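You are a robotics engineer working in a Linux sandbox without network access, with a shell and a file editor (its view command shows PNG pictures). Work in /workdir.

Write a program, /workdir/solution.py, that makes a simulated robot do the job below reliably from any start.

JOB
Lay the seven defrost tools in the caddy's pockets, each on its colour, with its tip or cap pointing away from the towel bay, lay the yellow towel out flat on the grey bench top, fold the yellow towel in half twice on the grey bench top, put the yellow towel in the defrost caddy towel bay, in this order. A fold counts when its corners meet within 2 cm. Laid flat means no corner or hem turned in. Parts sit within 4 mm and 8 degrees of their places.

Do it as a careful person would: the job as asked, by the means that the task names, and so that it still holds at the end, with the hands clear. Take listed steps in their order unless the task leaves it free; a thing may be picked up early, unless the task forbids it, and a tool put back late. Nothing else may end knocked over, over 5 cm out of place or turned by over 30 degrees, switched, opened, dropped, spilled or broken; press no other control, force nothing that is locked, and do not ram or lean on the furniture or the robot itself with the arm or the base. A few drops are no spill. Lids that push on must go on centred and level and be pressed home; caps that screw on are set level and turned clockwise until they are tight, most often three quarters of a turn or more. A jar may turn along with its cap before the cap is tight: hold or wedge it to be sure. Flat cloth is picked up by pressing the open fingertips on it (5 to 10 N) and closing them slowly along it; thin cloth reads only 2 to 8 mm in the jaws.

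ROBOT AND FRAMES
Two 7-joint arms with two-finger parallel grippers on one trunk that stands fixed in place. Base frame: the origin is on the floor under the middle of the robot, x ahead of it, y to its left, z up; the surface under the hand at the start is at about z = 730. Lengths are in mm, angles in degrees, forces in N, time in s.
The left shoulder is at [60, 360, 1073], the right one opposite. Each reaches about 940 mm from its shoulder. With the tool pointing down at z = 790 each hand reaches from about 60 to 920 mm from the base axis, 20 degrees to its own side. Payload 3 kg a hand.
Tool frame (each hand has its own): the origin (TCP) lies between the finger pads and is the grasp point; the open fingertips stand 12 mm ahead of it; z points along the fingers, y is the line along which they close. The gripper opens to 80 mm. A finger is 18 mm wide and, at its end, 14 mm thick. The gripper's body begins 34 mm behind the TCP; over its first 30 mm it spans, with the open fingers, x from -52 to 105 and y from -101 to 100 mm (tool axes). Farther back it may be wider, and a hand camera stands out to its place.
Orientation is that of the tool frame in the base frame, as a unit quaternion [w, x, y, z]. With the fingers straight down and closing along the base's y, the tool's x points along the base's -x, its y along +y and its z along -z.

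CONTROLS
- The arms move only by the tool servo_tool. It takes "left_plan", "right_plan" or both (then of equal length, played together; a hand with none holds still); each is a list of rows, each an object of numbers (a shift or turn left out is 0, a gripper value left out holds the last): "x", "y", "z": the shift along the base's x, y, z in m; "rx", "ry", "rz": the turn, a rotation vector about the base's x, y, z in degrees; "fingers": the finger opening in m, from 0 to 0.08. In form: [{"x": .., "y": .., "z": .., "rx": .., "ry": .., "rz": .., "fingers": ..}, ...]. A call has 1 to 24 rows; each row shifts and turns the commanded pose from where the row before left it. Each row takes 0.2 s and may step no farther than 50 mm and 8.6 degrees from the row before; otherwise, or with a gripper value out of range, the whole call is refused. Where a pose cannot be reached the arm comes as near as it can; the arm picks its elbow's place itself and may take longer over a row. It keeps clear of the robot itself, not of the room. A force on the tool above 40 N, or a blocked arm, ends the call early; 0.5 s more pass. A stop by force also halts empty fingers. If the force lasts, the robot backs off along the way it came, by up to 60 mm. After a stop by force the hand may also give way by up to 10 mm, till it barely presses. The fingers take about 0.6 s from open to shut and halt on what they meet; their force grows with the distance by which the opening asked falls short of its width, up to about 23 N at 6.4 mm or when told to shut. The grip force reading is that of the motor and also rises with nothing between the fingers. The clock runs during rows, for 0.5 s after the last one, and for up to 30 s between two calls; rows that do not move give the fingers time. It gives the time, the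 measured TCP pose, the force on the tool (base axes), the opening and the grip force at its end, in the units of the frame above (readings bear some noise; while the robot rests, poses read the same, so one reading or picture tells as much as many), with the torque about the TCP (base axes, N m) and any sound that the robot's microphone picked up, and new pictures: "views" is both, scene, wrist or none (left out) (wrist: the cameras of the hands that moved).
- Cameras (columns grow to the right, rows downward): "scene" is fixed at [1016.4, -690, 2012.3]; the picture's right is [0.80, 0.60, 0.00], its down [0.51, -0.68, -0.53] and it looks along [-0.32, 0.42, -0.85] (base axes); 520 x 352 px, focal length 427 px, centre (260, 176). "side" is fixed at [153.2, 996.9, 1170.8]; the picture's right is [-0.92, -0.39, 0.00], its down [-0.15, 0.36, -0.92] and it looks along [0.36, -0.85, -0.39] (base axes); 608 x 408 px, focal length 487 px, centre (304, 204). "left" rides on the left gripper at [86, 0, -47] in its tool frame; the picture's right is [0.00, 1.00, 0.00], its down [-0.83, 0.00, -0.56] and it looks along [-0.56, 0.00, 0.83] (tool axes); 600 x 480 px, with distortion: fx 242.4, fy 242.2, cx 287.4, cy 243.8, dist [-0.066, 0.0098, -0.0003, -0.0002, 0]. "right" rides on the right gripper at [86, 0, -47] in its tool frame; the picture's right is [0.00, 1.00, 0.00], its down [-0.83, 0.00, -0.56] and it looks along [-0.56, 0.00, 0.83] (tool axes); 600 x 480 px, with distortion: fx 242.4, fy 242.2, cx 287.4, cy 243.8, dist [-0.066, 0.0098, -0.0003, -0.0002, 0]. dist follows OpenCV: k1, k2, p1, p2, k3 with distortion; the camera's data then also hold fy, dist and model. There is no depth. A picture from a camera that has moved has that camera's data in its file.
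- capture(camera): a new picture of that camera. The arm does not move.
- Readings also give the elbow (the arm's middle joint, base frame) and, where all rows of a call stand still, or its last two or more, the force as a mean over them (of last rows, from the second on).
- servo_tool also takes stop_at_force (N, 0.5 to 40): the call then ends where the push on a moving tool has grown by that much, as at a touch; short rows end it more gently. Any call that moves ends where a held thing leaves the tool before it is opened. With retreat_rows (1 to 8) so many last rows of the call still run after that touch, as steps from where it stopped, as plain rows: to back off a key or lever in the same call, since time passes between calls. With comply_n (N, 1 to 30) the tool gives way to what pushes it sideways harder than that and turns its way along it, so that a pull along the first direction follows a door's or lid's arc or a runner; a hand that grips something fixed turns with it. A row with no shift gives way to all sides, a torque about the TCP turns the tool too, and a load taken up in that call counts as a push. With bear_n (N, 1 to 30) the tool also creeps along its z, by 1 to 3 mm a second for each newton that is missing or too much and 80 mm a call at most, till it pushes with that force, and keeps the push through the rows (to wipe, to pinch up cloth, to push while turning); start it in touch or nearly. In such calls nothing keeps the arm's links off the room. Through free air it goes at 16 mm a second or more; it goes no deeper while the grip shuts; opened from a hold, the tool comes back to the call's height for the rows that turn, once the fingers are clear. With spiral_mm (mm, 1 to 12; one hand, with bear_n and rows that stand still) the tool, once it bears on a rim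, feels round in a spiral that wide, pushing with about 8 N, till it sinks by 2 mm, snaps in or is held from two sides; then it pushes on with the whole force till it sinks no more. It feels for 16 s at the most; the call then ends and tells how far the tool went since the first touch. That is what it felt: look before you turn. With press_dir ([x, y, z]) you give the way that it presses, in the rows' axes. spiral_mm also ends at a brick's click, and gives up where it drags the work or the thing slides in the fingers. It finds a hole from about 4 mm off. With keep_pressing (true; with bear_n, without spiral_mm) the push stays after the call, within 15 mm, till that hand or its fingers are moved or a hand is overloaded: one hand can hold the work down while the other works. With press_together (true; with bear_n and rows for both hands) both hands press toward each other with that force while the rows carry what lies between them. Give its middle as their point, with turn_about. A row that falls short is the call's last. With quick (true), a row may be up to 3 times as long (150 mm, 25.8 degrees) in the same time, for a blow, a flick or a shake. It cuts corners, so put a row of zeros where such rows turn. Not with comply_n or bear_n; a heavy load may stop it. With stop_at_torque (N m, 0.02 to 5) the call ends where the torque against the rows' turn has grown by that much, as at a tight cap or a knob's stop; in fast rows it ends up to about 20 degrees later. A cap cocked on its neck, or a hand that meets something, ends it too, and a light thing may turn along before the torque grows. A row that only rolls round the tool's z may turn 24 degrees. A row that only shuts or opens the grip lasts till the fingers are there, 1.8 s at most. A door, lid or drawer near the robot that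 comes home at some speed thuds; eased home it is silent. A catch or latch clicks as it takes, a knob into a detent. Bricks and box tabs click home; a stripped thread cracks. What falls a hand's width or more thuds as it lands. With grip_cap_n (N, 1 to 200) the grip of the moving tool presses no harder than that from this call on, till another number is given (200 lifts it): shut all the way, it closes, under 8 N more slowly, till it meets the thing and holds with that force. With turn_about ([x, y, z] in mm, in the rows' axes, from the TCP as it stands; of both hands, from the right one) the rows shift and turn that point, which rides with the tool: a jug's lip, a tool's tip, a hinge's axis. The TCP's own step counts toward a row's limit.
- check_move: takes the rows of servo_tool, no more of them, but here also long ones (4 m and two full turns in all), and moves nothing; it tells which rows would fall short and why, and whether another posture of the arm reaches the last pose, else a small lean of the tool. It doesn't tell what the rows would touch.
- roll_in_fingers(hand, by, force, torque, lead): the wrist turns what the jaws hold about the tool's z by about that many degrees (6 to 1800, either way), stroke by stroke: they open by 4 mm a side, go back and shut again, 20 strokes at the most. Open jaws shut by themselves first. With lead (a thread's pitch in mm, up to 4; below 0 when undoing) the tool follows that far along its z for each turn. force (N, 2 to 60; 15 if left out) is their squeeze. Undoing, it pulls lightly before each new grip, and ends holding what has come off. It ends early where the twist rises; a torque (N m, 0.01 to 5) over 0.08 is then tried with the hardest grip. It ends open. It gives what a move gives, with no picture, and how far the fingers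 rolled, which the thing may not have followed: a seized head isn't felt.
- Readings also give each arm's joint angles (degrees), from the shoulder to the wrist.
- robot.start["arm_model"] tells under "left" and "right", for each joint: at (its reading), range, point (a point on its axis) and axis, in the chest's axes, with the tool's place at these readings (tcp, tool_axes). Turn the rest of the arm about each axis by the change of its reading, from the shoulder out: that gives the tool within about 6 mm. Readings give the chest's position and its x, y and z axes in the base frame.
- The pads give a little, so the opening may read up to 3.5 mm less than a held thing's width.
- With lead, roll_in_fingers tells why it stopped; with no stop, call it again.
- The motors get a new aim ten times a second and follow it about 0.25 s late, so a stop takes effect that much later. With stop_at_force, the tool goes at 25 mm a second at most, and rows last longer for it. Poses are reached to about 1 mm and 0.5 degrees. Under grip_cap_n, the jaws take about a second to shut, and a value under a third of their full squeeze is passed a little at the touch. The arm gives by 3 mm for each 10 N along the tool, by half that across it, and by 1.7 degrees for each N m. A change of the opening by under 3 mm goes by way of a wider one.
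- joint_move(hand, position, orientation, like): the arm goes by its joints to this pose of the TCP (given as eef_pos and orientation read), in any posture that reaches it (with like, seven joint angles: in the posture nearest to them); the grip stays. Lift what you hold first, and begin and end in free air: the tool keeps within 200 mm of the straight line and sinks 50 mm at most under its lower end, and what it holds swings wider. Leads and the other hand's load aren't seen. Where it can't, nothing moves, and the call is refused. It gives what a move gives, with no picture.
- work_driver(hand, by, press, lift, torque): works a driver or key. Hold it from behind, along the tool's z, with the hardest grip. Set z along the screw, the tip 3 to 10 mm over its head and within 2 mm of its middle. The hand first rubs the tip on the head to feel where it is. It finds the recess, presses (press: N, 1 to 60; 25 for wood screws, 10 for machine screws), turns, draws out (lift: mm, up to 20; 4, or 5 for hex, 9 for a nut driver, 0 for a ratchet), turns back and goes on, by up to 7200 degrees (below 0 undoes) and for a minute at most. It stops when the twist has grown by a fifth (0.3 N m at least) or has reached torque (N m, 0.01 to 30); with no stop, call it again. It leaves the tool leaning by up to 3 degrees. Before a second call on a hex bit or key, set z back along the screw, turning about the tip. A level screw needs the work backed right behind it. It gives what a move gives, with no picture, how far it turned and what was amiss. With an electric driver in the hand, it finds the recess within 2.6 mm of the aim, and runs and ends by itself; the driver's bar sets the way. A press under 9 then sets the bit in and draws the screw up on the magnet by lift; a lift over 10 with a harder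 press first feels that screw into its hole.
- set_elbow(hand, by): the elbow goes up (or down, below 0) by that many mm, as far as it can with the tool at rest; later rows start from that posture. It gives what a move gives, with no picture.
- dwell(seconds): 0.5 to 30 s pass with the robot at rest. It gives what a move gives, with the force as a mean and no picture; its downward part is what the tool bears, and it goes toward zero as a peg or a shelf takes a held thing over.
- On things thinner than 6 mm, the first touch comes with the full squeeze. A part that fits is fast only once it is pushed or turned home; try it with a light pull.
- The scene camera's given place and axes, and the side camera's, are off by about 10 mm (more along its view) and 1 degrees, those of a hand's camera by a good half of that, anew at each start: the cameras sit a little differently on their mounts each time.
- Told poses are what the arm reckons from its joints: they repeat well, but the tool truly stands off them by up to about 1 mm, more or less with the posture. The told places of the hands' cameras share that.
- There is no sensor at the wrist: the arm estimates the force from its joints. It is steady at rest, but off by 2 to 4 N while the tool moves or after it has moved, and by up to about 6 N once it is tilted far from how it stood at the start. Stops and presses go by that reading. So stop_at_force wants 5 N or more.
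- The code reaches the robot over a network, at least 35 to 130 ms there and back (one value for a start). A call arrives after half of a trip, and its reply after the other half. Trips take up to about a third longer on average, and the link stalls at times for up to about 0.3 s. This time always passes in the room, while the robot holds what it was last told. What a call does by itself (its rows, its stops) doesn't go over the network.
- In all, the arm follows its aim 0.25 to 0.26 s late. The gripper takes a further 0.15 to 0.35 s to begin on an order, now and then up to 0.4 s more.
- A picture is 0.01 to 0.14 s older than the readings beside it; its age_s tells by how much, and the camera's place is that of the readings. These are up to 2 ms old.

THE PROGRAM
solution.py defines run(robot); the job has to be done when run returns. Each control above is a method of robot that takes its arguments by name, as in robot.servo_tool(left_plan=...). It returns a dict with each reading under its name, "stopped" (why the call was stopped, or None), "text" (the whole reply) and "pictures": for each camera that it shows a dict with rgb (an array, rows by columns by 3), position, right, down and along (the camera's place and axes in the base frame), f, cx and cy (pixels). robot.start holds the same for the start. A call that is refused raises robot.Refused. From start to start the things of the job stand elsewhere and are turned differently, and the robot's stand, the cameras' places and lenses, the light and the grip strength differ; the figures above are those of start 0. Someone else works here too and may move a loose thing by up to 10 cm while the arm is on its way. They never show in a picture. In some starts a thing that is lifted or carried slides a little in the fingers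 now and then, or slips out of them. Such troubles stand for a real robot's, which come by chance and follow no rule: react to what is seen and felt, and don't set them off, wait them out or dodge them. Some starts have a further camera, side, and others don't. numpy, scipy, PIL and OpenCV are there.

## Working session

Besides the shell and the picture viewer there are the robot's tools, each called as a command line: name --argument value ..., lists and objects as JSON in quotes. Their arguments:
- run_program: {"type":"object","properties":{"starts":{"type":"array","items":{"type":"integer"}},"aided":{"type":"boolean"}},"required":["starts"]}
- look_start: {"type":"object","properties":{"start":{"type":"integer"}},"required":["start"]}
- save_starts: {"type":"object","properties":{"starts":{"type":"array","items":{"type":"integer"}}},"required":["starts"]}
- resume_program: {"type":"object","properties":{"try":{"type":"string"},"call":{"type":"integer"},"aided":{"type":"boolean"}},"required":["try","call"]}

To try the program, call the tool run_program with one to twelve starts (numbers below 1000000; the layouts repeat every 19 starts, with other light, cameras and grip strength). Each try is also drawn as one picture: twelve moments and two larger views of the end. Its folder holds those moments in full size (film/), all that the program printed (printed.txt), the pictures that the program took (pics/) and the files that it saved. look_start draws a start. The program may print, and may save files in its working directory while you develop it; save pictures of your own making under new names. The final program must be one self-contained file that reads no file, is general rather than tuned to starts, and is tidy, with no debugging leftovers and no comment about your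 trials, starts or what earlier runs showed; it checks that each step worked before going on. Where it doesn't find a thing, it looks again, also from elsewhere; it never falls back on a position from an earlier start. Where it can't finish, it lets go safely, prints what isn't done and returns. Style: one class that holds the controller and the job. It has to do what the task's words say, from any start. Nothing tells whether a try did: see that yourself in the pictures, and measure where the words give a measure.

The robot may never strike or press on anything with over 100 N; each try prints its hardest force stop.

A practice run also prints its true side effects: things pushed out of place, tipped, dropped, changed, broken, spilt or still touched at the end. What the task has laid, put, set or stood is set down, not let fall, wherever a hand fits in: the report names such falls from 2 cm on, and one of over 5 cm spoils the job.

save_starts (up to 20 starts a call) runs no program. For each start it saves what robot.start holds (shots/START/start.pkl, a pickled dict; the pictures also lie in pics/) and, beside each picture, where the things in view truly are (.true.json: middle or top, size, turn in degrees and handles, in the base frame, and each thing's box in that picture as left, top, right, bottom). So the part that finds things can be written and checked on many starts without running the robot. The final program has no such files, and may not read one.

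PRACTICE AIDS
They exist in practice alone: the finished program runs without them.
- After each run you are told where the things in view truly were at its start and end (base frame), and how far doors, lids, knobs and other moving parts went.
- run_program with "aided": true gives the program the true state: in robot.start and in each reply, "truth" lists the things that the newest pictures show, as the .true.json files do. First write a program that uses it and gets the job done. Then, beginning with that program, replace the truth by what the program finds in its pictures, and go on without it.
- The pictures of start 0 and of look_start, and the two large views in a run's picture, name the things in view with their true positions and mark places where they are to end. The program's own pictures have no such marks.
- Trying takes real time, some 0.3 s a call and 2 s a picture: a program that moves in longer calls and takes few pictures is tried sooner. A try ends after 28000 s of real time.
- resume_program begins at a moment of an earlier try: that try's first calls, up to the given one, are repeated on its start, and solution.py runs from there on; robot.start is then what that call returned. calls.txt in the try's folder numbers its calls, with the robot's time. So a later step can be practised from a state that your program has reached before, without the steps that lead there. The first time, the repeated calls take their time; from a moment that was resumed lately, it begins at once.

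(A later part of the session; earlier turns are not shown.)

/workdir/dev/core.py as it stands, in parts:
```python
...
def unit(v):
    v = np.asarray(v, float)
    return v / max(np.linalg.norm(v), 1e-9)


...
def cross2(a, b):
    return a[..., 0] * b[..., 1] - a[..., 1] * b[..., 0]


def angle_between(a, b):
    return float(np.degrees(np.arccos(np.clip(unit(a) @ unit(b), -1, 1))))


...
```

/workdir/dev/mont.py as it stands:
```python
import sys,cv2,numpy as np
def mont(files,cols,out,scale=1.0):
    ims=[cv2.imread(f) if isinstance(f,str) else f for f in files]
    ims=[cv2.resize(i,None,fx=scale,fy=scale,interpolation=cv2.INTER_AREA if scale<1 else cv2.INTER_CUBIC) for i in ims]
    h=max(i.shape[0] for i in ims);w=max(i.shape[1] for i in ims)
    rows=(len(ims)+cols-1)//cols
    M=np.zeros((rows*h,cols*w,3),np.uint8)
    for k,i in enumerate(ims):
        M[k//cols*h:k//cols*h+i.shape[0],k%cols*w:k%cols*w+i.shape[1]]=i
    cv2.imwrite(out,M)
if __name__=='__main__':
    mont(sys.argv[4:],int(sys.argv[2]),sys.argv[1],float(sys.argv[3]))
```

View /workdir/dev/m1.png

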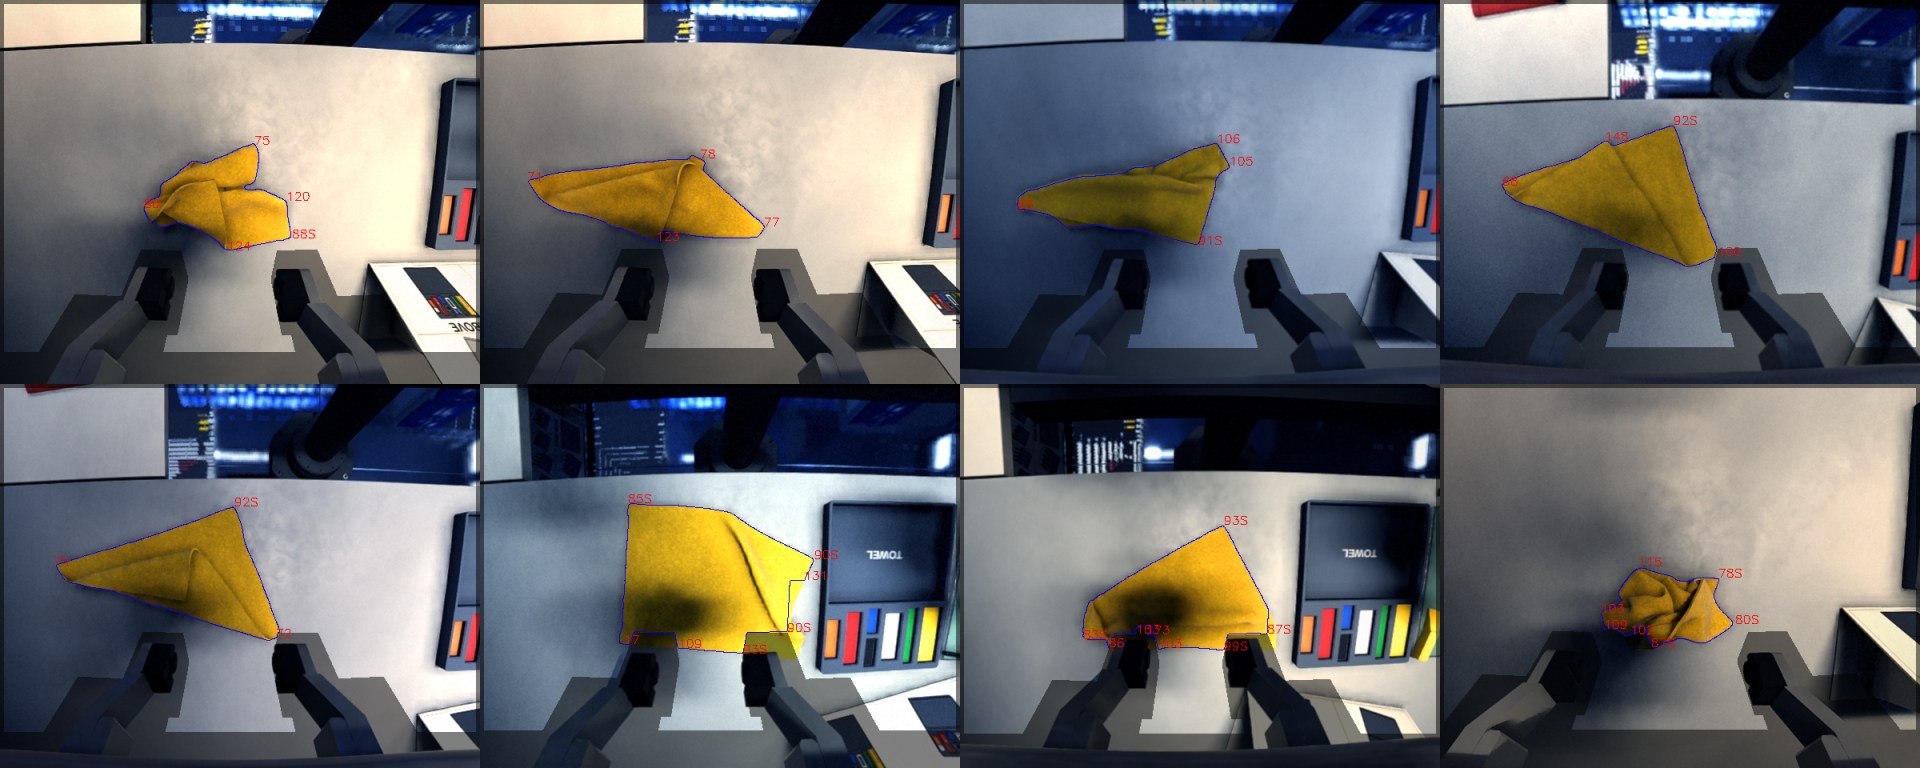

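```bash
cd /workdir; ls; ls dev runs; cat solution.py; cat dev/build.py; cat dev/harness.py
```

```text
dev
pics
runs
shots
solution.py
start0
dev:
__pycache__
build.py
cloth.py
core.py
harness.py
job.py
lib.py
m1.png
m2.png
mont.py
show.py
showm.py
summ.py
t1.py
vs.py

runs:
002_start6
003_start0
004_start1
005_start1
006_start0
006_start2
006_start3
006_start4
007_start0
007_start3
007_start7
007_start9
008_start3
009_start0
009_start12
009_start18
009_start3
009_start7
009_start9
import sys
sys.path.insert(0,'/workdir/dev')
from harness import *
def run(robot):
    j=Dev(robot)
    def f():
        j.true_caddy(); j.park('left'); j.lay_flat((680.,-380.)); j.say('FLAT')
    guard(f)
import sys,os
d='/workdir/dev/'
rd=lambda n:open(d+n).read() if os.path.exists(d+n) else ''
s=rd('core.py').replace('#TOOLCONST\n',rd('toolconst.py')).replace('        #INIT\n',rd('init.py'))
for n in ('see.py','tools.py','cloth.py','fold.py','main.py'):
    if rd(n): s+='\n'+rd(n)
open(d+'job.py','w').write(s)
if len(sys.argv)>1: open('/workdir/solution.py','w').write(s)
import sys,time,pickle,builtins,os,functools
import numpy as np, cv2
sys.path.insert(0,'/workdir/dev')
import job
from job import *
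_lf=open('log.txt','a',buffering=1)
def log(*a): builtins.print(*a,file=_lf)
job.print=log
np.set_printoptions(precision=1,suppress=True,linewidth=200)
class Spy:
    def __init__(s,r): s.r=r; s.n=0; s.start=r.start; s.Refused=r.Refused; s.truth={}; s.note(r.start); s.time=0
    def note(s,rep):
        for t in rep.get('truth') or []: s.truth[t['name']]=t
        s.time=rep.get('time',0)
    def __getattr__(s,k):
        f=getattr(s.r,k)
        def g(**kw):
            s.n+=1; rep=f(**kw); s.note(rep); s.last=rep
            if rep.get('stopped'): log('   STOP',s.n,rep['stopped'][:110])
            return rep
        return g
class Dev(DefrostJob):
    trace=('pinch','draw_out','spread','fold_once','is_flat')
    def __init__(s,robot):
        super().__init__(Spy(robot)); s.t0=time.time(); s.k=0; s.tag=''; os.makedirs('v',exist_ok=True)
    def photograph(s,hand):
        v=super().photograph(hand); d=dict(v); d['truth']=s.robot.last.get('truth'); d['tag']=s.tag; d['n']=s.robot.n
        d['mount']=s.mount[hand].copy(); d['caddy']=s.caddy; d['rgb']=cv2.imencode('.png',v['rgb'])[1]
        pickle.dump(d,open('v/%03d.pkl'%s.k,'wb')); v['k']=s.k; s.k+=1
        return v
    def say(s,*a): log('[%d c%d t%.0f r%.0f]'%(s.k,s.robot.n,s.robot.time,time.time()-s.t0),*a)
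    def tw(s):
        t=s.robot.truth.get('yellow towel')
        return (np.array(t['own_corners']).astype(int).tolist(),t['lies_open']) if t else None
    def find_towel(s,e):
        s.tag='towel'; t=super().find_towel(e); b,sd,f=s.rectangle_of(t)
        s.say('towel area %.2f'%(t['area']/120000),sd,'fault %.0f'%f,[(c['at'].astype(int).tolist(),int(c['angle']),'S' if c['square'] else '') for c in t['corners']]); log('      truth',s.tw())
        return t
    def pinch(s,grips,*a,**k):
        r=super().pinch(grips,*a,**k); s.say('  pinch',r,[(h,s.position(h),round(g[1]),s.opening(h),s.state[h+'_grasp_force']) for h,g in grips.items()]); return r
    def draw_out(s,t,tip): s.say('DRAW',tip and tip['at']); return super().draw_out(t,tip)
    def spread(s,pair,*a): s.say('SPREAD',[c['at'] for c in pair],a); return super().spread(pair,*a)
    def true_caddy(s):
        b=s.robot.truth['defrost caddy towel bay']; s.caddy=np.array([b['top'][0]+72,b['top'][1],0.])
def guard(f):
    import traceback
    try: f()
    except Exception: log(traceback.format_exc()); builtins.print(traceback.format_exc()[-400:])
```

```bash
cd /workdir; cat dev/core.py
```

```text
"""Packs the defrost caddy: seven tools into their pockets, then the towel, laid flat and folded twice."""
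import cv2
import numpy as np
from scipy.optimize import least_squares
from scipy.spatial.transform import Rotation

HANDS = ("left", "right")
SHOULDER = {"left": np.array([60.0, 360.0, 1073.0]), "right": np.array([60.0, -360.0, 1073.0])}
# How far a hand can turn about the vertical, counted from the line from its shoulder.
WRIST_TURN = {"left": (-198.0, 108.0), "right": (-108.0, 198.0)}
REACH = 700.0  # shoulder to wrist
TIP = 12.0  # fingertips ahead of the TCP
CAMERA_AT = np.array([86.0, 0.0, -47.0])
CAMERA_LEAN = 34.2
UP = np.array([0.0, 0.0, 1.0])
BENCH = 730.0

TOWEL_LONG, TOWEL_SHORT, CLOTH = 400.0, 300.0, 4.0
#TOOLCONST


class Trouble(Exception):
    """A step did not go as planned."""


def turn(axis, degrees):
    """Rotation matrix about an axis, given as a letter or a vector."""
    axis = np.eye(3)["xyz".index(axis)] if isinstance(axis, str) else unit(axis)
    return Rotation.from_rotvec(axis * np.radians(degrees)).as_matrix()


def down(yaw=0.0, pitch=0.0):
    """Hand pointing down; its camera looks toward yaw, and more steeply with a positive pitch."""
    return turn("z", yaw) @ turn("y", pitch) @ np.diag([-1.0, 1.0, -1.0])


def unit(v):
    v = np.asarray(v, float)
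    return v / max(np.linalg.norm(v), 1e-9)


def heading(v):
    return float(np.degrees(np.arctan2(v[1], v[0])))


def toward(degrees):
    return np.array([np.cos(np.radians(degrees)), np.sin(np.radians(degrees))])


def wrap(degrees, period=360.0):
    return (degrees + period / 2) % period - period / 2


def at(xy, z):
    return np.array([xy[0], xy[1], z], float)


def cross2(a, b):
    return a[..., 0] * b[..., 1] - a[..., 1] * b[..., 0]


def angle_between(a, b):
    return float(np.degrees(np.arccos(np.clip(unit(a) @ unit(b), -1, 1))))


class DefrostJob:
    def __init__(self, robot):
        self.robot = robot
        self.state = robot.start
        self.mount = {hand: np.zeros(6) for hand in HANDS}
        self.caddy = None
        #INIT

    # ------------------------------------------------------------------ arms

    def position(self, hand):
        return np.array(self.state[hand + "_eef_pos"], float)

    def rotation(self, hand):
        w, x, y, z = self.state[hand + "_orientation"]
        return Rotation.from_quat([x, y, z, w]).as_matrix()

    def opening(self, hand):
        return self.state[hand + "_opening"]

    def force(self, hand):
        return np.array(self.state[hand + "_contact_force"], float)

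    @staticmethod
    def stretch(hand, position, rotation):
        """Distance from the shoulder to the wrist with the tool at this pose."""
        axis = rotation[:, 2]
        offset = position - 207.0 * axis - SHOULDER[hand]
        along = offset @ axis
        return float(np.hypot(along, np.linalg.norm(offset - along * axis) - 88.0))

    def within_reach(self, hand, position, rotation, most=40.0):
        """The rotation, leant toward the shoulder by as much as the reach needs."""
        axis = np.cross(position - SHOULDER[hand], UP)
        for lean in np.arange(0.0, most + 1.0, 2.0):
            leant = turn(axis, lean) @ rotation
            if self.stretch(hand, position, leant) <= REACH:
                break
        return leant

    @staticmethod
    def wrist_turn(hand, position, yaw):
        """The wrist's turn for this yaw, taken in the 360 degrees around the middle of its range."""
        middle = sum(WRIST_TURN[hand]) / 2
        return middle + wrap(yaw - heading(position[:2] - SHOULDER[hand][:2]) - middle)

    def wrist_room(self, hand, position, yaw):
        low, high = WRIST_TURN[hand]
        value = self.wrist_turn(hand, position, yaw)
        return min(value - low, high - value)

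    def unwind(self, hand, position, rotation):
        """Splits a rotation into a lean and a yaw that does not jump within the wrist's range."""
        swing = np.cross(-UP, rotation[:, 2])
        lean = unit(swing) * np.arccos(np.clip(-rotation[2, 2], -1, 1))
        upright = Rotation.from_rotvec(-lean).as_matrix() @ rotation
        yaw = heading(-upright[:, 0])
        return lean, self.wrist_turn(hand, position, yaw) + heading(position - SHOULDER[hand])

    def between(self, hand, start, end, share):
        """A pose on the way between two, turning the way that the wrist can."""
        (lean0, yaw0), (lean1, yaw1) = self.unwind(hand, *start), self.unwind(hand, *end)
        lean = Rotation.from_rotvec(lean0 + (lean1 - lean0) * share).as_matrix()
        return start[0] + (end[0] - start[0]) * share, lean @ down(yaw0 + (yaw1 - yaw0) * share)

    def servo(self, **arguments):
        self.state = self.robot.servo_tool(**arguments)
        return self.state["stopped"]

    def travel(self, paths, step=45.0, fingers=None, settle=0, **options):
        """Moves one or both hands through lists of (position, rotation); returns why it stopped, if it did."""
        poses = {hand: (self.position(hand), self.rotation(hand)) for hand in paths}
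        plans = {hand: [] for hand in paths}
        for index in range(len(next(iter(paths.values())))):
            ends, count = {}, 1
            for hand, path in paths.items():
                position, rotation = path[index]
                ends[hand] = (np.asarray(position, float), poses[hand][1] if rotation is None else rotation)
                (lean0, yaw0), (lean1, yaw1) = self.unwind(hand, *poses[hand]), self.unwind(hand, *ends[hand])
                swing = np.degrees(np.linalg.norm(lean1 - lean0))
                degrees = min(swing + abs(yaw1 - yaw0), 1.25 * np.hypot(swing, yaw1 - yaw0))
                distance = np.linalg.norm(ends[hand][0] - poses[hand][0])
                count = max(count, int(np.ceil(max(distance / step, degrees / 8.3))))
            for hand in paths:
                before = poses[hand]
                for row in range(1, count + 1):
                    after = self.between(hand, poses[hand], ends[hand], row / count)
                    spin = Rotation.from_matrix(after[1] @ before[1].T).as_rotvec(degrees=True)
                    spin *= min(1.0, 8.55 / max(np.linalg.norm(spin), 1e-9))
                    values = np.concatenate([(after[0] - before[0]) / 1000.0, spin])
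                    plans[hand].append(dict(zip(("x", "y", "z", "rx", "ry", "rz"), values.tolist())))
                    before = after
            poses = ends
        for plan in plans.values():
            plan.extend({} for _ in range(settle))
            if fingers is not None:
                plan[0]["fingers"] = float(np.clip(fingers, 0.0, 80.0)) / 1000.0
        for first in range(0, len(next(iter(plans.values()))), 24):
            stopped = self.servo(**{hand + "_plan": plan[first:first + 24] for hand, plan in plans.items()}, **options)
            if stopped:
                return stopped
        return None

    def follow(self, paths, tolerance=12.0, **options):
        """Like travel, but a stop or a pose that is not reached is trouble."""
        stopped = self.travel(paths, **options)
        if stopped:
            raise Trouble(stopped)
        for hand, path in paths.items():
            if np.linalg.norm(self.position(hand) - path[-1][0]) > tolerance:
                raise Trouble(f"the {hand} hand did not get to its place")

    def move(self, hand, position, rotation=None, **options):
        self.follow({hand: [(position, rotation)]}, **options)

    def hop(self, hand, position, rotation, clearance=130.0, **options):
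        """Goes to a pose by way of a safe height over the bench."""
        here, path = self.position(hand), []
        level = BENCH + clearance
        if np.linalg.norm((position - here)[:2]) > 25.0 or angle_between(rotation[:, 1], self.rotation(hand)[:, 1]) > 10:
            if here[2] < level - 5.0:
                path.append((at(here, level), None))
            if position[2] < level - 5.0:
                path.append((at(position, level), rotation))
        self.follow({hand: path + [(position, rotation)]}, **options)

    def set_fingers(self, hands, width, **options):
        return self.servo(**{hand + "_plan": [{"fingers": float(width) / 1000.0}] for hand in hands}, **options)

    def park(self, hand):
        side = 1.0 if hand == "left" else -1.0
        place = np.array([420.0, 440.0 * side, 1040.0])
        if np.linalg.norm(self.position(hand) - place) > 20.0:
            self.hop(hand, place, down(0.0), clearance=220.0, tolerance=60.0)

    # --------------------------------------------------------------- cameras

    def photograph(self, hand):
        """A picture of a hand's camera, with the hand's pose and opening."""
        reply = self.robot.capture(camera=hand)
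        if hand + "_eef_pos" in reply:
            self.state = {**self.state, **reply}
        return self.as_view(hand, reply["pictures"][hand])

    def as_view(self, hand, picture):
        axes = np.array([picture["right"], picture["down"], picture["along"]], float).T
        return {"hand": hand, "rgb": np.asarray(picture["rgb"]), "place": np.array(picture["position"], float),
                "axes": Rotation.from_matrix(axes).as_matrix(),
                "focal": np.array([picture["f"], picture.get("fy", picture["f"])], float),
                "centre": np.array([picture["cx"], picture["cy"]], float),
                "dist": np.array(picture.get("dist", np.zeros(5)), float),
                "tcp": self.position(hand), "tool": self.rotation(hand), "opening": self.opening(hand)}

    def camera(self, view, mount=None):
        """The camera's place and axes, corrected for how it sits on its mount."""
        mount = self.mount[view["hand"]] if mount is None else mount
        axes = view["axes"] @ Rotation.from_rotvec(mount[3:], degrees=True).as_matrix()
        return view["place"] + view["axes"] @ mount[:3], axes

    def project(self, view, points, mount=None):
        """Pixels of points in the base frame; points that the lens cannot see land far outside."""
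        place, axes = self.camera(view, mount)
        local = (np.asarray(points, float) - place) @ axes
        depth = np.maximum(local[..., 2], 1e-3)
        x, y = local[..., 0] / depth, local[..., 1] / depth
        k1, k2, p1, p2, k3 = view["dist"]
        r2 = np.minimum(x * x + y * y, 4.0)
        radial = 1 + r2 * (k1 + r2 * (k2 + r2 * k3))
        seen = np.stack([x * radial + 2 * p1 * x * y + p2 * (r2 + 2 * x * x),
                         y * radial + 2 * p2 * x * y + p1 * (r2 + 2 * y * y)], -1)
        return np.clip(seen * view["focal"] + view["centre"] - 0.5, -4000.0, 4000.0)

    def on_plane(self, view, pixels, z):
        """Where the rays through these pixels meet a level plane."""
        matrix = np.array([[view["focal"][0], 0, view["centre"][0] - 0.5],
                           [0, view["focal"][1], view["centre"][1] - 0.5], [0, 0, 1]])
        flat = cv2.undistortPoints(np.asarray(pixels, float).reshape(-1, 1, 2), matrix, view["dist"])[:, 0]
        place, axes = self.camera(view)
        rays = np.column_stack([flat, np.ones(len(flat))]) @ axes.T
        return place + rays * ((z - place[2]) / np.minimum(rays[:, 2], -0.05))[:, None]

    def unblocked(self, view):
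        """Mask of the pixels that the hand's own fingers and body do not cover."""
        mask = np.full(view["rgb"].shape[:2], 255, np.uint8)
        gap = view["opening"] / 2
        for side in (-1.0, 1.0):
            for z0, z1, inner, outer, half in ((13.0, -13.0, -1.0, 16.0, 11.0), (-11.0, -36.0, 4.0, 33.0, 13.0)):
                box = [(x, side * (gap + y), z) for x in (-half, half) for y in (inner, outer) for z in (z0, z1)]
                pixels = self.project(view, view["tcp"] + np.array(box) @ view["tool"].T)
                cv2.fillConvexPoly(mask, cv2.convexHull(np.round(pixels).astype(np.int32)), 0)
        rim = np.array([(24.0, y, -33.0) for y in np.linspace(-90.0, 90.0, 13)])
        pixels = self.project(view, view["tcp"] + rim @ view["tool"].T)
        mask[int(pixels[:, 1].min()):] = 0
        mask[:2] = mask[:, :2] = mask[:, -2:] = 0
        return cv2.erode(mask, np.ones((7, 7), np.uint8))

    def from_above(self, view, image, low, size, scale, z):
        """An image of the view, redrawn on a level plane: rows run along x and columns along y from low."""
        rows, columns = np.mgrid[0:int(size[0] / scale), 0:int(size[1] / scale)]
        points = np.stack([low[0] + rows * scale, low[1] + columns * scale, np.full(rows.shape, float(z))], -1)
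        pixels = self.project(view, points).astype(np.float32)
        return cv2.remap(image, pixels[..., 0], pixels[..., 1], cv2.INTER_LINEAR)

    def viewpoint(self, hand, target, height, yaw=0.0, pitch=20.0, ahead=16.0):
        """A pose within reach from which the target shows clear of the fingers, as steeply as may be."""
        for pitch in np.arange(pitch, -31.0, -5.0):
            rotation = down(yaw, pitch)
            back = height * np.tan(np.radians(CAMERA_LEAN - ahead - pitch))
            position = at(target[:2] - back * toward(yaw), BENCH + height) - rotation @ CAMERA_AT
            if self.stretch(hand, position, rotation) <= REACH - 10.0:
                break
        return position, rotation

    def look(self, hand, target, height, yaw=0.0, pitch=20.0, ahead=16.0):
        position, rotation = self.viewpoint(hand, np.asarray(target, float), height, yaw, pitch, ahead)
        self.hop(hand, position, rotation, fingers=80.0, tolerance=80.0, settle=1)
        return self.photograph(hand)

    def in_caddy(self, points):
        """Base coordinates of points given in the caddy's frame, whose x runs from the bay to the pockets."""
        points = np.asarray(points, float)
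        size = points.shape[-1]
        return points @ turn("z", self.caddy[2])[:size, :size].T + at(self.caddy, BENCH)[:size]
```

```bash
cd /workdir; cat dev/cloth.py; cat dev/vs.py; cat dev/t1.py
```

```text
    # ----------------------------------------------------- seeing the towel

    def towel_outline(self, view):
        """The towel's outline on the bench, a point per mm, and whether all of it is in sight."""
        rgb = cv2.GaussianBlur(view["rgb"].astype(np.float32), (0, 0), 0.8)
        red, green, blue = rgb[..., 0], rgb[..., 1], rgb[..., 2]
        yellow = (np.minimum(red, 1.15 * green) - blue) / (np.maximum(red, green) + 14.0)
        yellow[green < 0.45 * red] = 0.0
        low, size, scale = np.array([150.0, -1150.0]), (1000.0, 1600.0), 1.5
        sight = self.from_above(view, self.unblocked(view), low, size, scale, BENCH + CLOTH) > 250
        mask = (self.from_above(view, yellow, low, size, scale, BENCH + CLOTH) > 0.36) & sight
        pockets = self.in_caddy([(30, -150), (185, -150), (185, 150), (30, 150)])
        mask = mask.astype(np.uint8)
        cv2.fillConvexPoly(mask, np.round((pockets - low)[:, ::-1] / scale).astype(np.int32), 0)
        mask = cv2.morphologyEx(mask, cv2.MORPH_CLOSE, np.ones((5, 5), np.uint8))
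        contours, _ = cv2.findContours(mask, cv2.RETR_EXTERNAL, cv2.CHAIN_APPROX_NONE)
        contour = max(contours, key=cv2.contourArea, default=None)
        if contour is None or cv2.contourArea(contour) * scale ** 2 < 5000.0:
            return None, False
        cells = contour[:, 0, ::-1]
        whole = bool(cv2.erode(sight.astype(np.uint8), np.ones((5, 5), np.uint8))[cells[:, 0], cells[:, 1]].all())
        points = low + cells * scale
        if cross2(points, np.roll(points, -1, 0)).sum() < 0:
            points = points[::-1]
        points = sum(np.roll(points, shift, 0) for shift in (-1, 0, 1)) / 3
        points = np.vstack([points, points[:1]])
        run = np.concatenate([[0.0], np.cumsum(np.linalg.norm(np.diff(points, axis=0), axis=1))])
        marks = np.arange(0.0, run[-1], 1.0)
        return np.column_stack([np.interp(marks, run, points[:, axis]) for axis in (0, 1)]), whole

    @staticmethod
    def corners_of(outline):
        """The outline's convex corners: place, the two legs, the angle and how far the legs run straight."""
        count = len(outline)
        before, after = np.roll(outline, 24, 0) - outline, np.roll(outline, -24, 0) - outline
        angles = np.degrees(np.arctan2(cross2(after, before), (after * before).sum(1))) % 360
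        corners = []
        for index in np.flatnonzero(angles < 132):
            if np.argmin(angles[(index + np.arange(-22, 23)) % count]) != 22:
                continue
            legs, bases, runs = [], [], []
            for way in (1, -1):
                points = outline[(index + way * np.arange(7, min(420, count // 2))) % count]
                near = points[:34]
                leg = np.linalg.svd(near - near.mean(0), full_matrices=False)[2][0]
                leg = leg * np.sign(leg @ (near[-1] - near[0]))
                astray = np.abs(cross2(leg, points - near.mean(0))) > 2.0 + 0.07 * np.arange(len(points))
                legs.append(leg)
                bases.append(near.mean(0))
                runs.append(7 + (int(np.argmax(astray)) if astray.any() else len(points)))
            place = outline[index]
            sine = cross2(legs[0], legs[1])
            if sine > 0.3:
                meet = bases[0] + legs[0] * cross2(bases[1] - bases[0], legs[1]) / sine
                blunt = float(np.linalg.norm(meet - place))
                place = meet if blunt < 6.0 else place
            else:
                blunt = 20.0
            angle = angle_between(*legs)
            corners.append({"at": place, "legs": legs, "runs": runs, "angle": angle, "inward": unit(legs[0] + legs[1]),
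                            "square": abs(angle - 90) < 13 and blunt < 7.0 and min(runs) > 38})
        return corners

    def find_towel(self, expected):
        """Looks at the towel from above until all of it is in sight; if it is not there, searches the bench."""
        places = [expected, (600.0, -350.0), (550.0, -700.0), (800.0, -400.0), (480.0, -50.0)]
        for place in places:
            height = 430.0
            for _ in range(3):
                outline, whole = self.towel_outline(self.look("right", place, height))
                if outline is None:
                    break
                if whole:
                    area = cross2(outline, np.roll(outline, -1, 0)).sum() / 2
                    return {"outline": outline, "corners": self.corners_of(outline), "area": area,
                            "centre": (outline.min(0) + outline.max(0)) / 2}
                place, height = (outline.min(0) + outline.max(0)) / 2, height + 50.0
        raise Trouble("the towel was not found")

    @staticmethod
    def rectangle_of(towel):
        """The best rectangle round the towel: its corners, its sides (long first) and how far the outline falls inside."""
        outline = towel["outline"]
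        box = cv2.boxPoints(cv2.minAreaRect(outline.astype(np.float32))).astype(float)
        sides = np.linalg.norm(box - np.roll(box, -1, 0), axis=1)[:2]
        corner_gap = max(np.linalg.norm(outline - corner, axis=1).min() for corner in box)
        inside = np.min([np.abs(cross2(unit(box[(k + 1) % 4] - box[k]), outline - box[k])) for k in range(4)], axis=0)
        return box, np.sort(sides)[::-1], max(corner_gap, inside.max())

    def is_flat(self, towel):
        _, sides, fault = self.rectangle_of(towel)
        square = sum(corner["square"] for corner in towel["corners"])
        return (square == 4 and fault < 14.0 and towel["area"] > 0.96 * TOWEL_LONG * TOWEL_SHORT
                and sides[0] > TOWEL_LONG - 10 and sides[1] > TOWEL_SHORT - 10)

    # --------------------------------------------------- handling the towel

    def cloth_area(self):
        """Where the towel is worked: x of the near edge, and y of the side toward the caddy."""
        corners = self.in_caddy([(-175, -135), (175, -135)])
        return self.caddy[0] - 205.0, corners[:, 1].min() - 35.0

    def press(self, hands, newtons=7.0):
        for _ in range(5):
            self.servo(**{hand + "_plan": [{}] * 3 for hand in hands}, bear_n=newtons)
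            if all(self.force(hand)[2] > newtons - 2.5 for hand in hands):
                return

    def pinch(self, grips, width, layers=1):
        """Presses the open fingertips on the cloth at (xy, yaw) and shuts them; tells whether every hand holds it."""
        poses = {}
        for hand, (xy, yaw) in grips.items():
            place = at(xy, BENCH + TIP + CLOTH * layers + 3.0)
            poses[hand] = (place, self.within_reach(hand, place, down(yaw), most=16.0))
            self.hop(hand, place + 70.0 * UP, poses[hand][1], clearance=150.0, fingers=width)
        self.follow({hand: [(place + 25.0 * UP, None)] for hand, (place, _) in poses.items()}, step=25.0)
        self.travel({hand: [pose] for hand, pose in poses.items()}, step=5.0, stop_at_force=8.0)
        self.press(grips)
        self.servo(**{hand + "_plan": [{"fingers": width / 2000.0}, {"fingers": 0.0}] for hand in grips}, bear_n=7.0)
        self.travel({hand: [(self.position(hand) + 14.0 * UP, None)] for hand in grips}, step=7.0, fingers=0.0, settle=1)
        return self.holds_cloth(grips)

    def holds_cloth(self, hands):
        return all(self.opening(hand) > 1.0 for hand in hands)

    def carry(self, paths, step=28.0, **options):
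        """Moves hands that hold the cloth, leaning them where the reach needs it."""
        self.follow({hand: [(place, self.within_reach(hand, place, rotation)) for place, rotation in path]
                     for hand, path in paths.items()}, step=step, tolerance=40.0, **options)
        if not self.holds_cloth(paths):
            raise Trouble("the towel slipped from the fingers")

    def let_go(self, hands, width=50.0):
        self.set_fingers(hands, width)
        self.travel({hand: [(self.position(hand) + 30.0 * UP, None), (self.position(hand) + 120.0 * UP, None)]
                     for hand in hands}, step=30.0)

    def corner_grip(self, hand, corner, final, inset=30.0):
        """Pinch of a corner along its bisector, and the yaw at which that bisector points along final."""
        xy = corner["at"] + inset * corner["inward"]
        yaw, change = heading(corner["inward"]), wrap(final - heading(corner["inward"]))

        def room(option):
            first = self.wrist_turn(hand, xy, option)
            low, high = WRIST_TURN[hand]
            return min(first - low, high - first, first + change - low, high - first - change)

        yaw = max((yaw, yaw + 180.0), key=room)
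        return xy, yaw, yaw + change

    def can_pinch(self, hand, xy):
        near, _ = self.cloth_area()
        place = at(xy, BENCH + TIP + 70.0)
        local = turn("z", -self.caddy[2])[:2, :2] @ (xy - self.caddy[:2])
        return (self.stretch(hand, place, self.within_reach(hand, place, down(), most=10.0)) <= REACH
                and xy[0] > near - 12.0 and (local[1] < -160.0 or local[0] < -200.0))

    def draw_out(self, towel, tip):
        """Hangs the towel from one point and lays it down lengthwise, so that its farthest corner trails."""
        near, side = self.cloth_area()
        if tip is None:
            outline = towel["outline"]
            cells = np.mgrid[outline[:, 0].min():outline[:, 0].max():8, outline[:, 1].min():outline[:, 1].max():8]
            shape = outline.astype(np.float32)
            xy = max((cell for cell in cells.reshape(2, -1).T if self.can_pinch("right", cell)),
                     key=lambda cell: cv2.pointPolygonTest(shape, tuple(cell), True), default=towel["centre"])
            yaw, final, layers = 0.0, 0.0, 6
        else:
            (xy, yaw, final), layers = self.corner_grip("right", tip, -90.0), 1
        if not self.pinch({"right": (xy, yaw)}, 46.0, layers):
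            self.let_go(["right"])
            return towel["centre"]
        x = max(near + 190.0, 520.0)
        final = final if self.wrist_room("right", np.array([x, side]), final) > 0 else final + 30.0
        self.carry({"right": [(at(xy, BENCH + 220.0), down(yaw)), (at((x, -720.0), BENCH + 510.0), down(final)),
                              (at((x, -790.0), BENCH + 500.0), down(final))]}, step=32.0, settle=4)
        self.carry({"right": [(at((x, -730.0), BENCH + 460.0), down(final)), (at((x, -330.0), BENCH + 230.0), down(final)),
                              (at((x, side - 60.0), BENCH + 45.0), down(final)),
                              (at((x, side - 30.0), BENCH + 28.0), down(final))]})
        self.let_go(["right"])
        return np.array([x, side - 250.0])

    def spread(self, pair, span, drop, away, finals):
        """Takes two corners, stretches the towel between the hands and lays it down, moving toward the robot or away."""
        near, side = self.cloth_area()
        grips = {hand: self.corner_grip(hand, corner, final) for hand, corner, final in zip(HANDS, pair, finals)}
        self.hop("right", at(grips["right"][0], BENCH + 150.0), down(grips["right"][1]), tolerance=60.0)
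        if not self.pinch({hand: grip[:2] for hand, grip in grips.items()}, 46.0):
            self.let_go(HANDS)
            self.park("left")
            return (pair[0]["at"] + pair[1]["at"]) / 2
        sign = 1.0 if away else -1.0
        end = near + (TOWEL_SHORT - 20.0 if away else 25.0)
        start = end - sign * (drop + 50.0)
        lanes = {"left": side - 25.0, "right": side - 25.0 - span}
        way = [(start, drop + 25.0), (start + sign * 50.0, drop - 10.0), (end - sign * 25.0, 40.0), (end, 24.0)]
        self.carry({hand: [(self.position(hand) + 90.0 * UP, down(grips[hand][1])),
                           (at((start, lanes[hand]), BENCH + drop + 50.0), down(grips[hand][2]))] for hand in HANDS},
                   settle=4)
        self.carry({hand: [(at((x, lanes[hand]), BENCH + z), down(grips[hand][2])) for x, z in way] for hand in HANDS},
                   step=22.0)
        self.let_go(HANDS)
        self.park("left")
        return np.array([near + TOWEL_SHORT / 2, side - span / 2 - 25.0])

    def corner_pairs(self, towel):
        """Pairs of corners that the left and the right hand can take together, with the distance between them."""
        tips = [corner for corner in towel["corners"] if corner["angle"] < 105]
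        for first in tips:
            for second in tips:
                grips = [corner["at"] + 30.0 * corner["inward"] for corner in (first, second)]
                if (first["at"][1] - second["at"][1] > 220.0
                        and all(self.can_pinch(hand, xy) for hand, xy in zip(HANDS, grips))):
                    yield (first, second), float(np.linalg.norm(first["at"] - second["at"]))

    def long_hem(self, towel):
        """The pair of corners that most surely ends a long hem, and whether the towel lies toward the robot from it."""
        best = None
        for pair, distance in self.corner_pairs(towel):
            square = [corner for corner in pair if corner["square"]]
            if not square or not (325.0 if len(square) == 2 else 380.0) < distance < TOWEL_LONG + 14:
                continue
            line = unit(pair[1]["at"] - pair[0]["at"])
            askew = [min(angle_between(leg, line * way) for leg in corner["legs"]) if corner["square"]
                     else max(angle_between(corner["inward"], line * way) - corner["angle"] / 2, 0.0)
                     for corner, way in zip(pair, (1, -1))]
            sides = [cross2(line, corner["inward"]) < 0 for corner in square]
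            if max(askew) > 30.0 or len(set(sides)) > 1:
                continue
            score = 60.0 * len(square) - sum(askew) - 0.3 * abs(distance - TOWEL_LONG)
            if best is None or score > best[0]:
                best = (score, pair, sides[0])
        return best and best[1:]

    def lay_flat(self, expected):
        """Works the towel open: by a long hem if one shows, else by its diagonal, else by a single corner."""
        drawn = False
        for attempt in range(22):
            try:
                towel = self.find_towel(expected)
                if self.is_flat(towel):
                    return towel
                hem = self.long_hem(towel)
                pair, distance = max(self.corner_pairs(towel), key=lambda found: found[1], default=(None, 0.0))
                if hem and attempt % 8 != 7:
                    pair, away = hem
                    inset = sum(21.0 if corner["square"] else 28.0 for corner in pair)
                    expected = self.spread(pair, TOWEL_LONG - inset - 4.0, TOWEL_SHORT - 20.0, away,
                                           (-135.0, 135.0) if away else (-45.0, 45.0))
                elif distance > 455.0 and attempt % 8 != 7:
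                    expected = self.spread(pair, 436.0, 250.0, False, (-90.0, 90.0))
                else:
                    tips = [corner for corner in towel["corners"]
                            if corner["angle"] < 115 and self.can_pinch("right", corner["at"] + 30.0 * corner["inward"])]
                    tip = max(tips, default=None, key=lambda corner: 60.0 * corner["square"] + (
                        -corner["at"][1] if drawn else np.linalg.norm(corner["at"] - towel["centre"])))
                    expected, drawn = self.draw_out(towel, tip), True
            except Trouble as trouble:
                print(f"while laying the towel out: {trouble}")
                self.put_cloth_down()
        raise Trouble("the towel could not be laid flat")

    def put_cloth_down(self):
        """Lowers whatever cloth the hands still hold to the free bench and clears the hands."""
        near, side = self.cloth_area()
        holding = [hand for hand in HANDS if 1.0 < self.opening(hand) < 30.0]
        if holding:
            span = float(np.linalg.norm(self.position("left") - self.position("right"))) if len(holding) == 2 else 0.0
            lanes = {"left": side - 110.0, "right": side - (110.0 + min(span, 400.0) if span else 330.0)}
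            self.travel({hand: [(at((near + 130.0, lanes[hand]), max(self.position(hand)[2], BENCH + 100.0)), None),
                                (at((near + 130.0, lanes[hand]), BENCH + 75.0), None)] for hand in holding}, step=25.0)
        self.let_go(HANDS, 60.0)
        self.park("left")
"""vs.py 'glob' 'filter-expr on list V' cols scale [crop]"""
import sys,pickle,cv2,numpy as np,glob
sys.path.insert(0,'/workdir/dev')
from mont import mont
def load(f):
    d=pickle.load(open(f,'rb')); d['rgb']=cv2.imdecode(d['rgb'],1); d['k']=int(f[-7:-4]); return d
if __name__=='__main__':
    cols=int(sys.argv[3]); sc=float(sys.argv[4]); crop=eval(sys.argv[5]) if len(sys.argv)>5 else None; ims=[]
    for r in sorted(glob.glob(sys.argv[1])):
        V=sorted(glob.glob(r+'/v/*.pkl')); T=lambda tag:[f for f in V if tag in pickle.load(open(f,'rb'))['tag']]
        sel=eval(sys.argv[2])
        for f in sel:
            d=load(f); im=np.ascontiguousarray(d['rgb'][:,:,::-1])
            if crop: im=np.ascontiguousarray(im[crop[1]:crop[3],crop[0]:crop[2]])
            cv2.putText(im,f"{r.split('start')[-1]}:{d['k']} {d['tag']}",(3,int(12/sc)),0,.4/sc,(0,255,255),max(1,int(1/sc))); ims.append(im)
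        if len(glob.glob(sys.argv[1]))>1:
            while len(ims)%cols: ims.append(np.zeros((8,8,3),np.uint8))
    mont(ims,cols,'/workdir/dev/m1.png',sc)
import sys,pickle,glob
sys.path.insert(0,'/workdir/dev')
from job import *
from mont import mont
class R: pass
ims=[]
for f,i in [('006_start0',2),('006_start0',10),('006_start2',10),('006_start3',10),('006_start4',10),('009_start9',-1),('009_start18',-1),('003_start0',4)]:
    L=pickle.load(open(f'runs/{f}/log.pkl','rb')); d=L[i]; r=R(); r.start=d; j=DefrostJob(r); j.caddy=np.array([535,170,0.]) 
    v=j.as_view('right',d); o,w=j.towel_outline(v); cs=j.corners_of(o)
    im=v['rgb'][:,:,::-1].copy(); im[j.unblocked(v)==0]//=2
    for p in j.project(v,np.c_[o,np.full(len(o),734)]): im[int(round(p[1])),int(round(p[0]))]=(255,0,0)
    for c in cs:
        p=j.project(v,at(c['at'],734)); cv2.putText(im,'%d%s'%(c['angle'],'S'*bool(c['square'])),(int(p[0]),int(p[1])),0,.5,(0,0,255),1)
    ims.append(im); print(f,w,[(c['at'].round(),c['runs']) for c in cs],[t['own_corners'] for t in d['truth'] if 'own_corners' in t])
mont(ims,4,'dev/m1.png',.8)
```

```bash
cd /workdir; python3 - <<'E'
s=open('dev/cloth.py').read()
old=s[s.index("            legs, bases, runs = [], [], []"):s.index("        return corners\n")]
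new='''            legs, bases, runs = [], [], []
            for way in (1, -1):
                points = outline[(index + way * np.arange(8, min(420, count // 2))) % count]
                near = points[:32]
                leg = np.linalg.svd(near - near.mean(0), full_matrices=False)[2][0]
                leg = leg * np.sign(leg @ (near[-1] - near[0]))
                astray = np.abs(cross2(leg, points - near.mean(0))) > 2.2 + 0.07 * np.arange(len(points))
                legs.append(leg)
                bases.append(near.mean(0))
                runs.append(8 + (int(np.argmax(astray)) if astray.any() else len(points)))
            place, sine, blunt = outline[index], cross2(legs[0], legs[1]), 20.0
            if sine > 0.3 and min(runs) > 38:
                meet = bases[0] + legs[0] * cross2(bases[1] - bases[0], legs[1]) / sine
                blunt = float(np.linalg.norm(meet - place))
            if blunt < 7.0:
                place = meet
            else:
                legs = [unit(outline[(index + way * 40) % count] - place) for way in (1, -1)]
            angle = angle_between(*legs)
            corners.append({"at": place, "legs": legs, "runs": runs, "angle": angle, "inward": unit(legs[0] + legs[1]),
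                            "square": bool(abs(angle - 90) < 13 and blunt < 7.0)})
'''
s=s.replace(old,new); open('dev/cloth.py','w').write(s)
E
python3 dev/build.py; python3 dev/t1.py
```

```text
006_start0 True [(array([ 627., -580.]), [42, 52]), (array([ 718., -407.]), [151, 63]), (array([ 691., -272.]), [93, 157]), (array([ 611., -285.]), [71, 90]), (array([ 494., -348.]), [218, 63])] [[[685.0, -272.0, 733.0], [497.0, -353.0, 738.0], [550.0, -429.0, 733.0], [566.0, -428.0, 777.0]]]
006_start0 True [(array([ 570., -839.]), [59, 143]), (array([ 699., -563.]), [8, 301]), (array([ 668., -336.]), [182, 8]), (array([ 528., -469.]), [8, 41])] [[[570.0, -802.0, 765.0], [519.0, -484.0, 733.0], [665.0, -334.0, 734.0], [701.0, -557.0, 733.0]]]
006_start2 True [(array([ 632., -823.]), [86, 8]), (array([ 709., -432.]), [173, 264]), (array([ 542., -370.]), [59, 44]), (array([ 498., -395.]), [95, 59])] [[[635.0, -811.0, 747.0], [713.0, -432.0, 733.0], [549.0, -367.0, 733.0], [577.0, -620.0, 732.0]]]
006_start3 False [(array([ 490., -581.]), [100, 8]), (array([ 579., -808.]), [52, 173]), (array([ 731., -354.]), [8, 70]), (array([ 459., -442.]), [143, 303])] [[[570.0, -822.0, 733.0], [453.0, -447.0, 734.0], [724.0, -349.0, 733.0], [482.0, -581.0, 739.0]]]
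006_start4 False [(array([ 572., -828.]), [48, 420]), (array([ 728., -353.]), [8, 8]), (array([ 456., -443.]), [420, 303])] [[[570.0, -812.0, 746.0], [457.0, -440.0, 734.0], [724.0, -339.0, 733.0], [646.0, -540.0, 744.0]]]
009_start9 False [(array([ 408., -311.]), [189, 247]), (array([ 704., -334.]), [8, 345]), (array([ 710., -215.]), [153, 41]), (array([723., -76.]), [54, 155]), (array([675.,  18.]), [119, 95]), (array([564.,  49.]), [52, 38]), (array([520.,  69.]), [308, 54])] [[[407.0, -301.0, 733.0], [520.0, 68.0, 733.0], [736.0, 39.0, 734.0], [695.0, -339.0, 733.0]]]
009_start18 False [(array([ 643., -381.]), [55, 75]), (array([ 661., -324.]), [41, 8]), (array([ 628., -263.]), [8, 53]), (array([ 630., -240.]), [8, 8]), (array([ 661., -215.]), [169, 40]), (array([666., -74.]), [41, 138]), (array([630.,  18.]), [67, 89]), (array([403., -79.]), [331, 238])] [[[699.0, -310.0, 734.0], [674.0, 45.0, 733.0], [409.0, -75.0, 733.0], [635.0, -311.0, 751.0]]]
003_start0 True [(array([ 758., -552.]), [40, 45]), (array([ 788., -548.]), [8, 40]), (array([ 799., -498.]), [8, 44]), (array([ 824., -460.]), [66, 45]), (array([ 780., -302.]), [61, 70]), (array([ 693., -335.]), [50, 43]), (array([ 672., -481.]), [67, 102])] [[[692.0, -334.0, 736.0], [745.0, -450.0, 733.0], [787.0, -548.0, 733.0], [691.0, -367.0, 760.0]]]
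```

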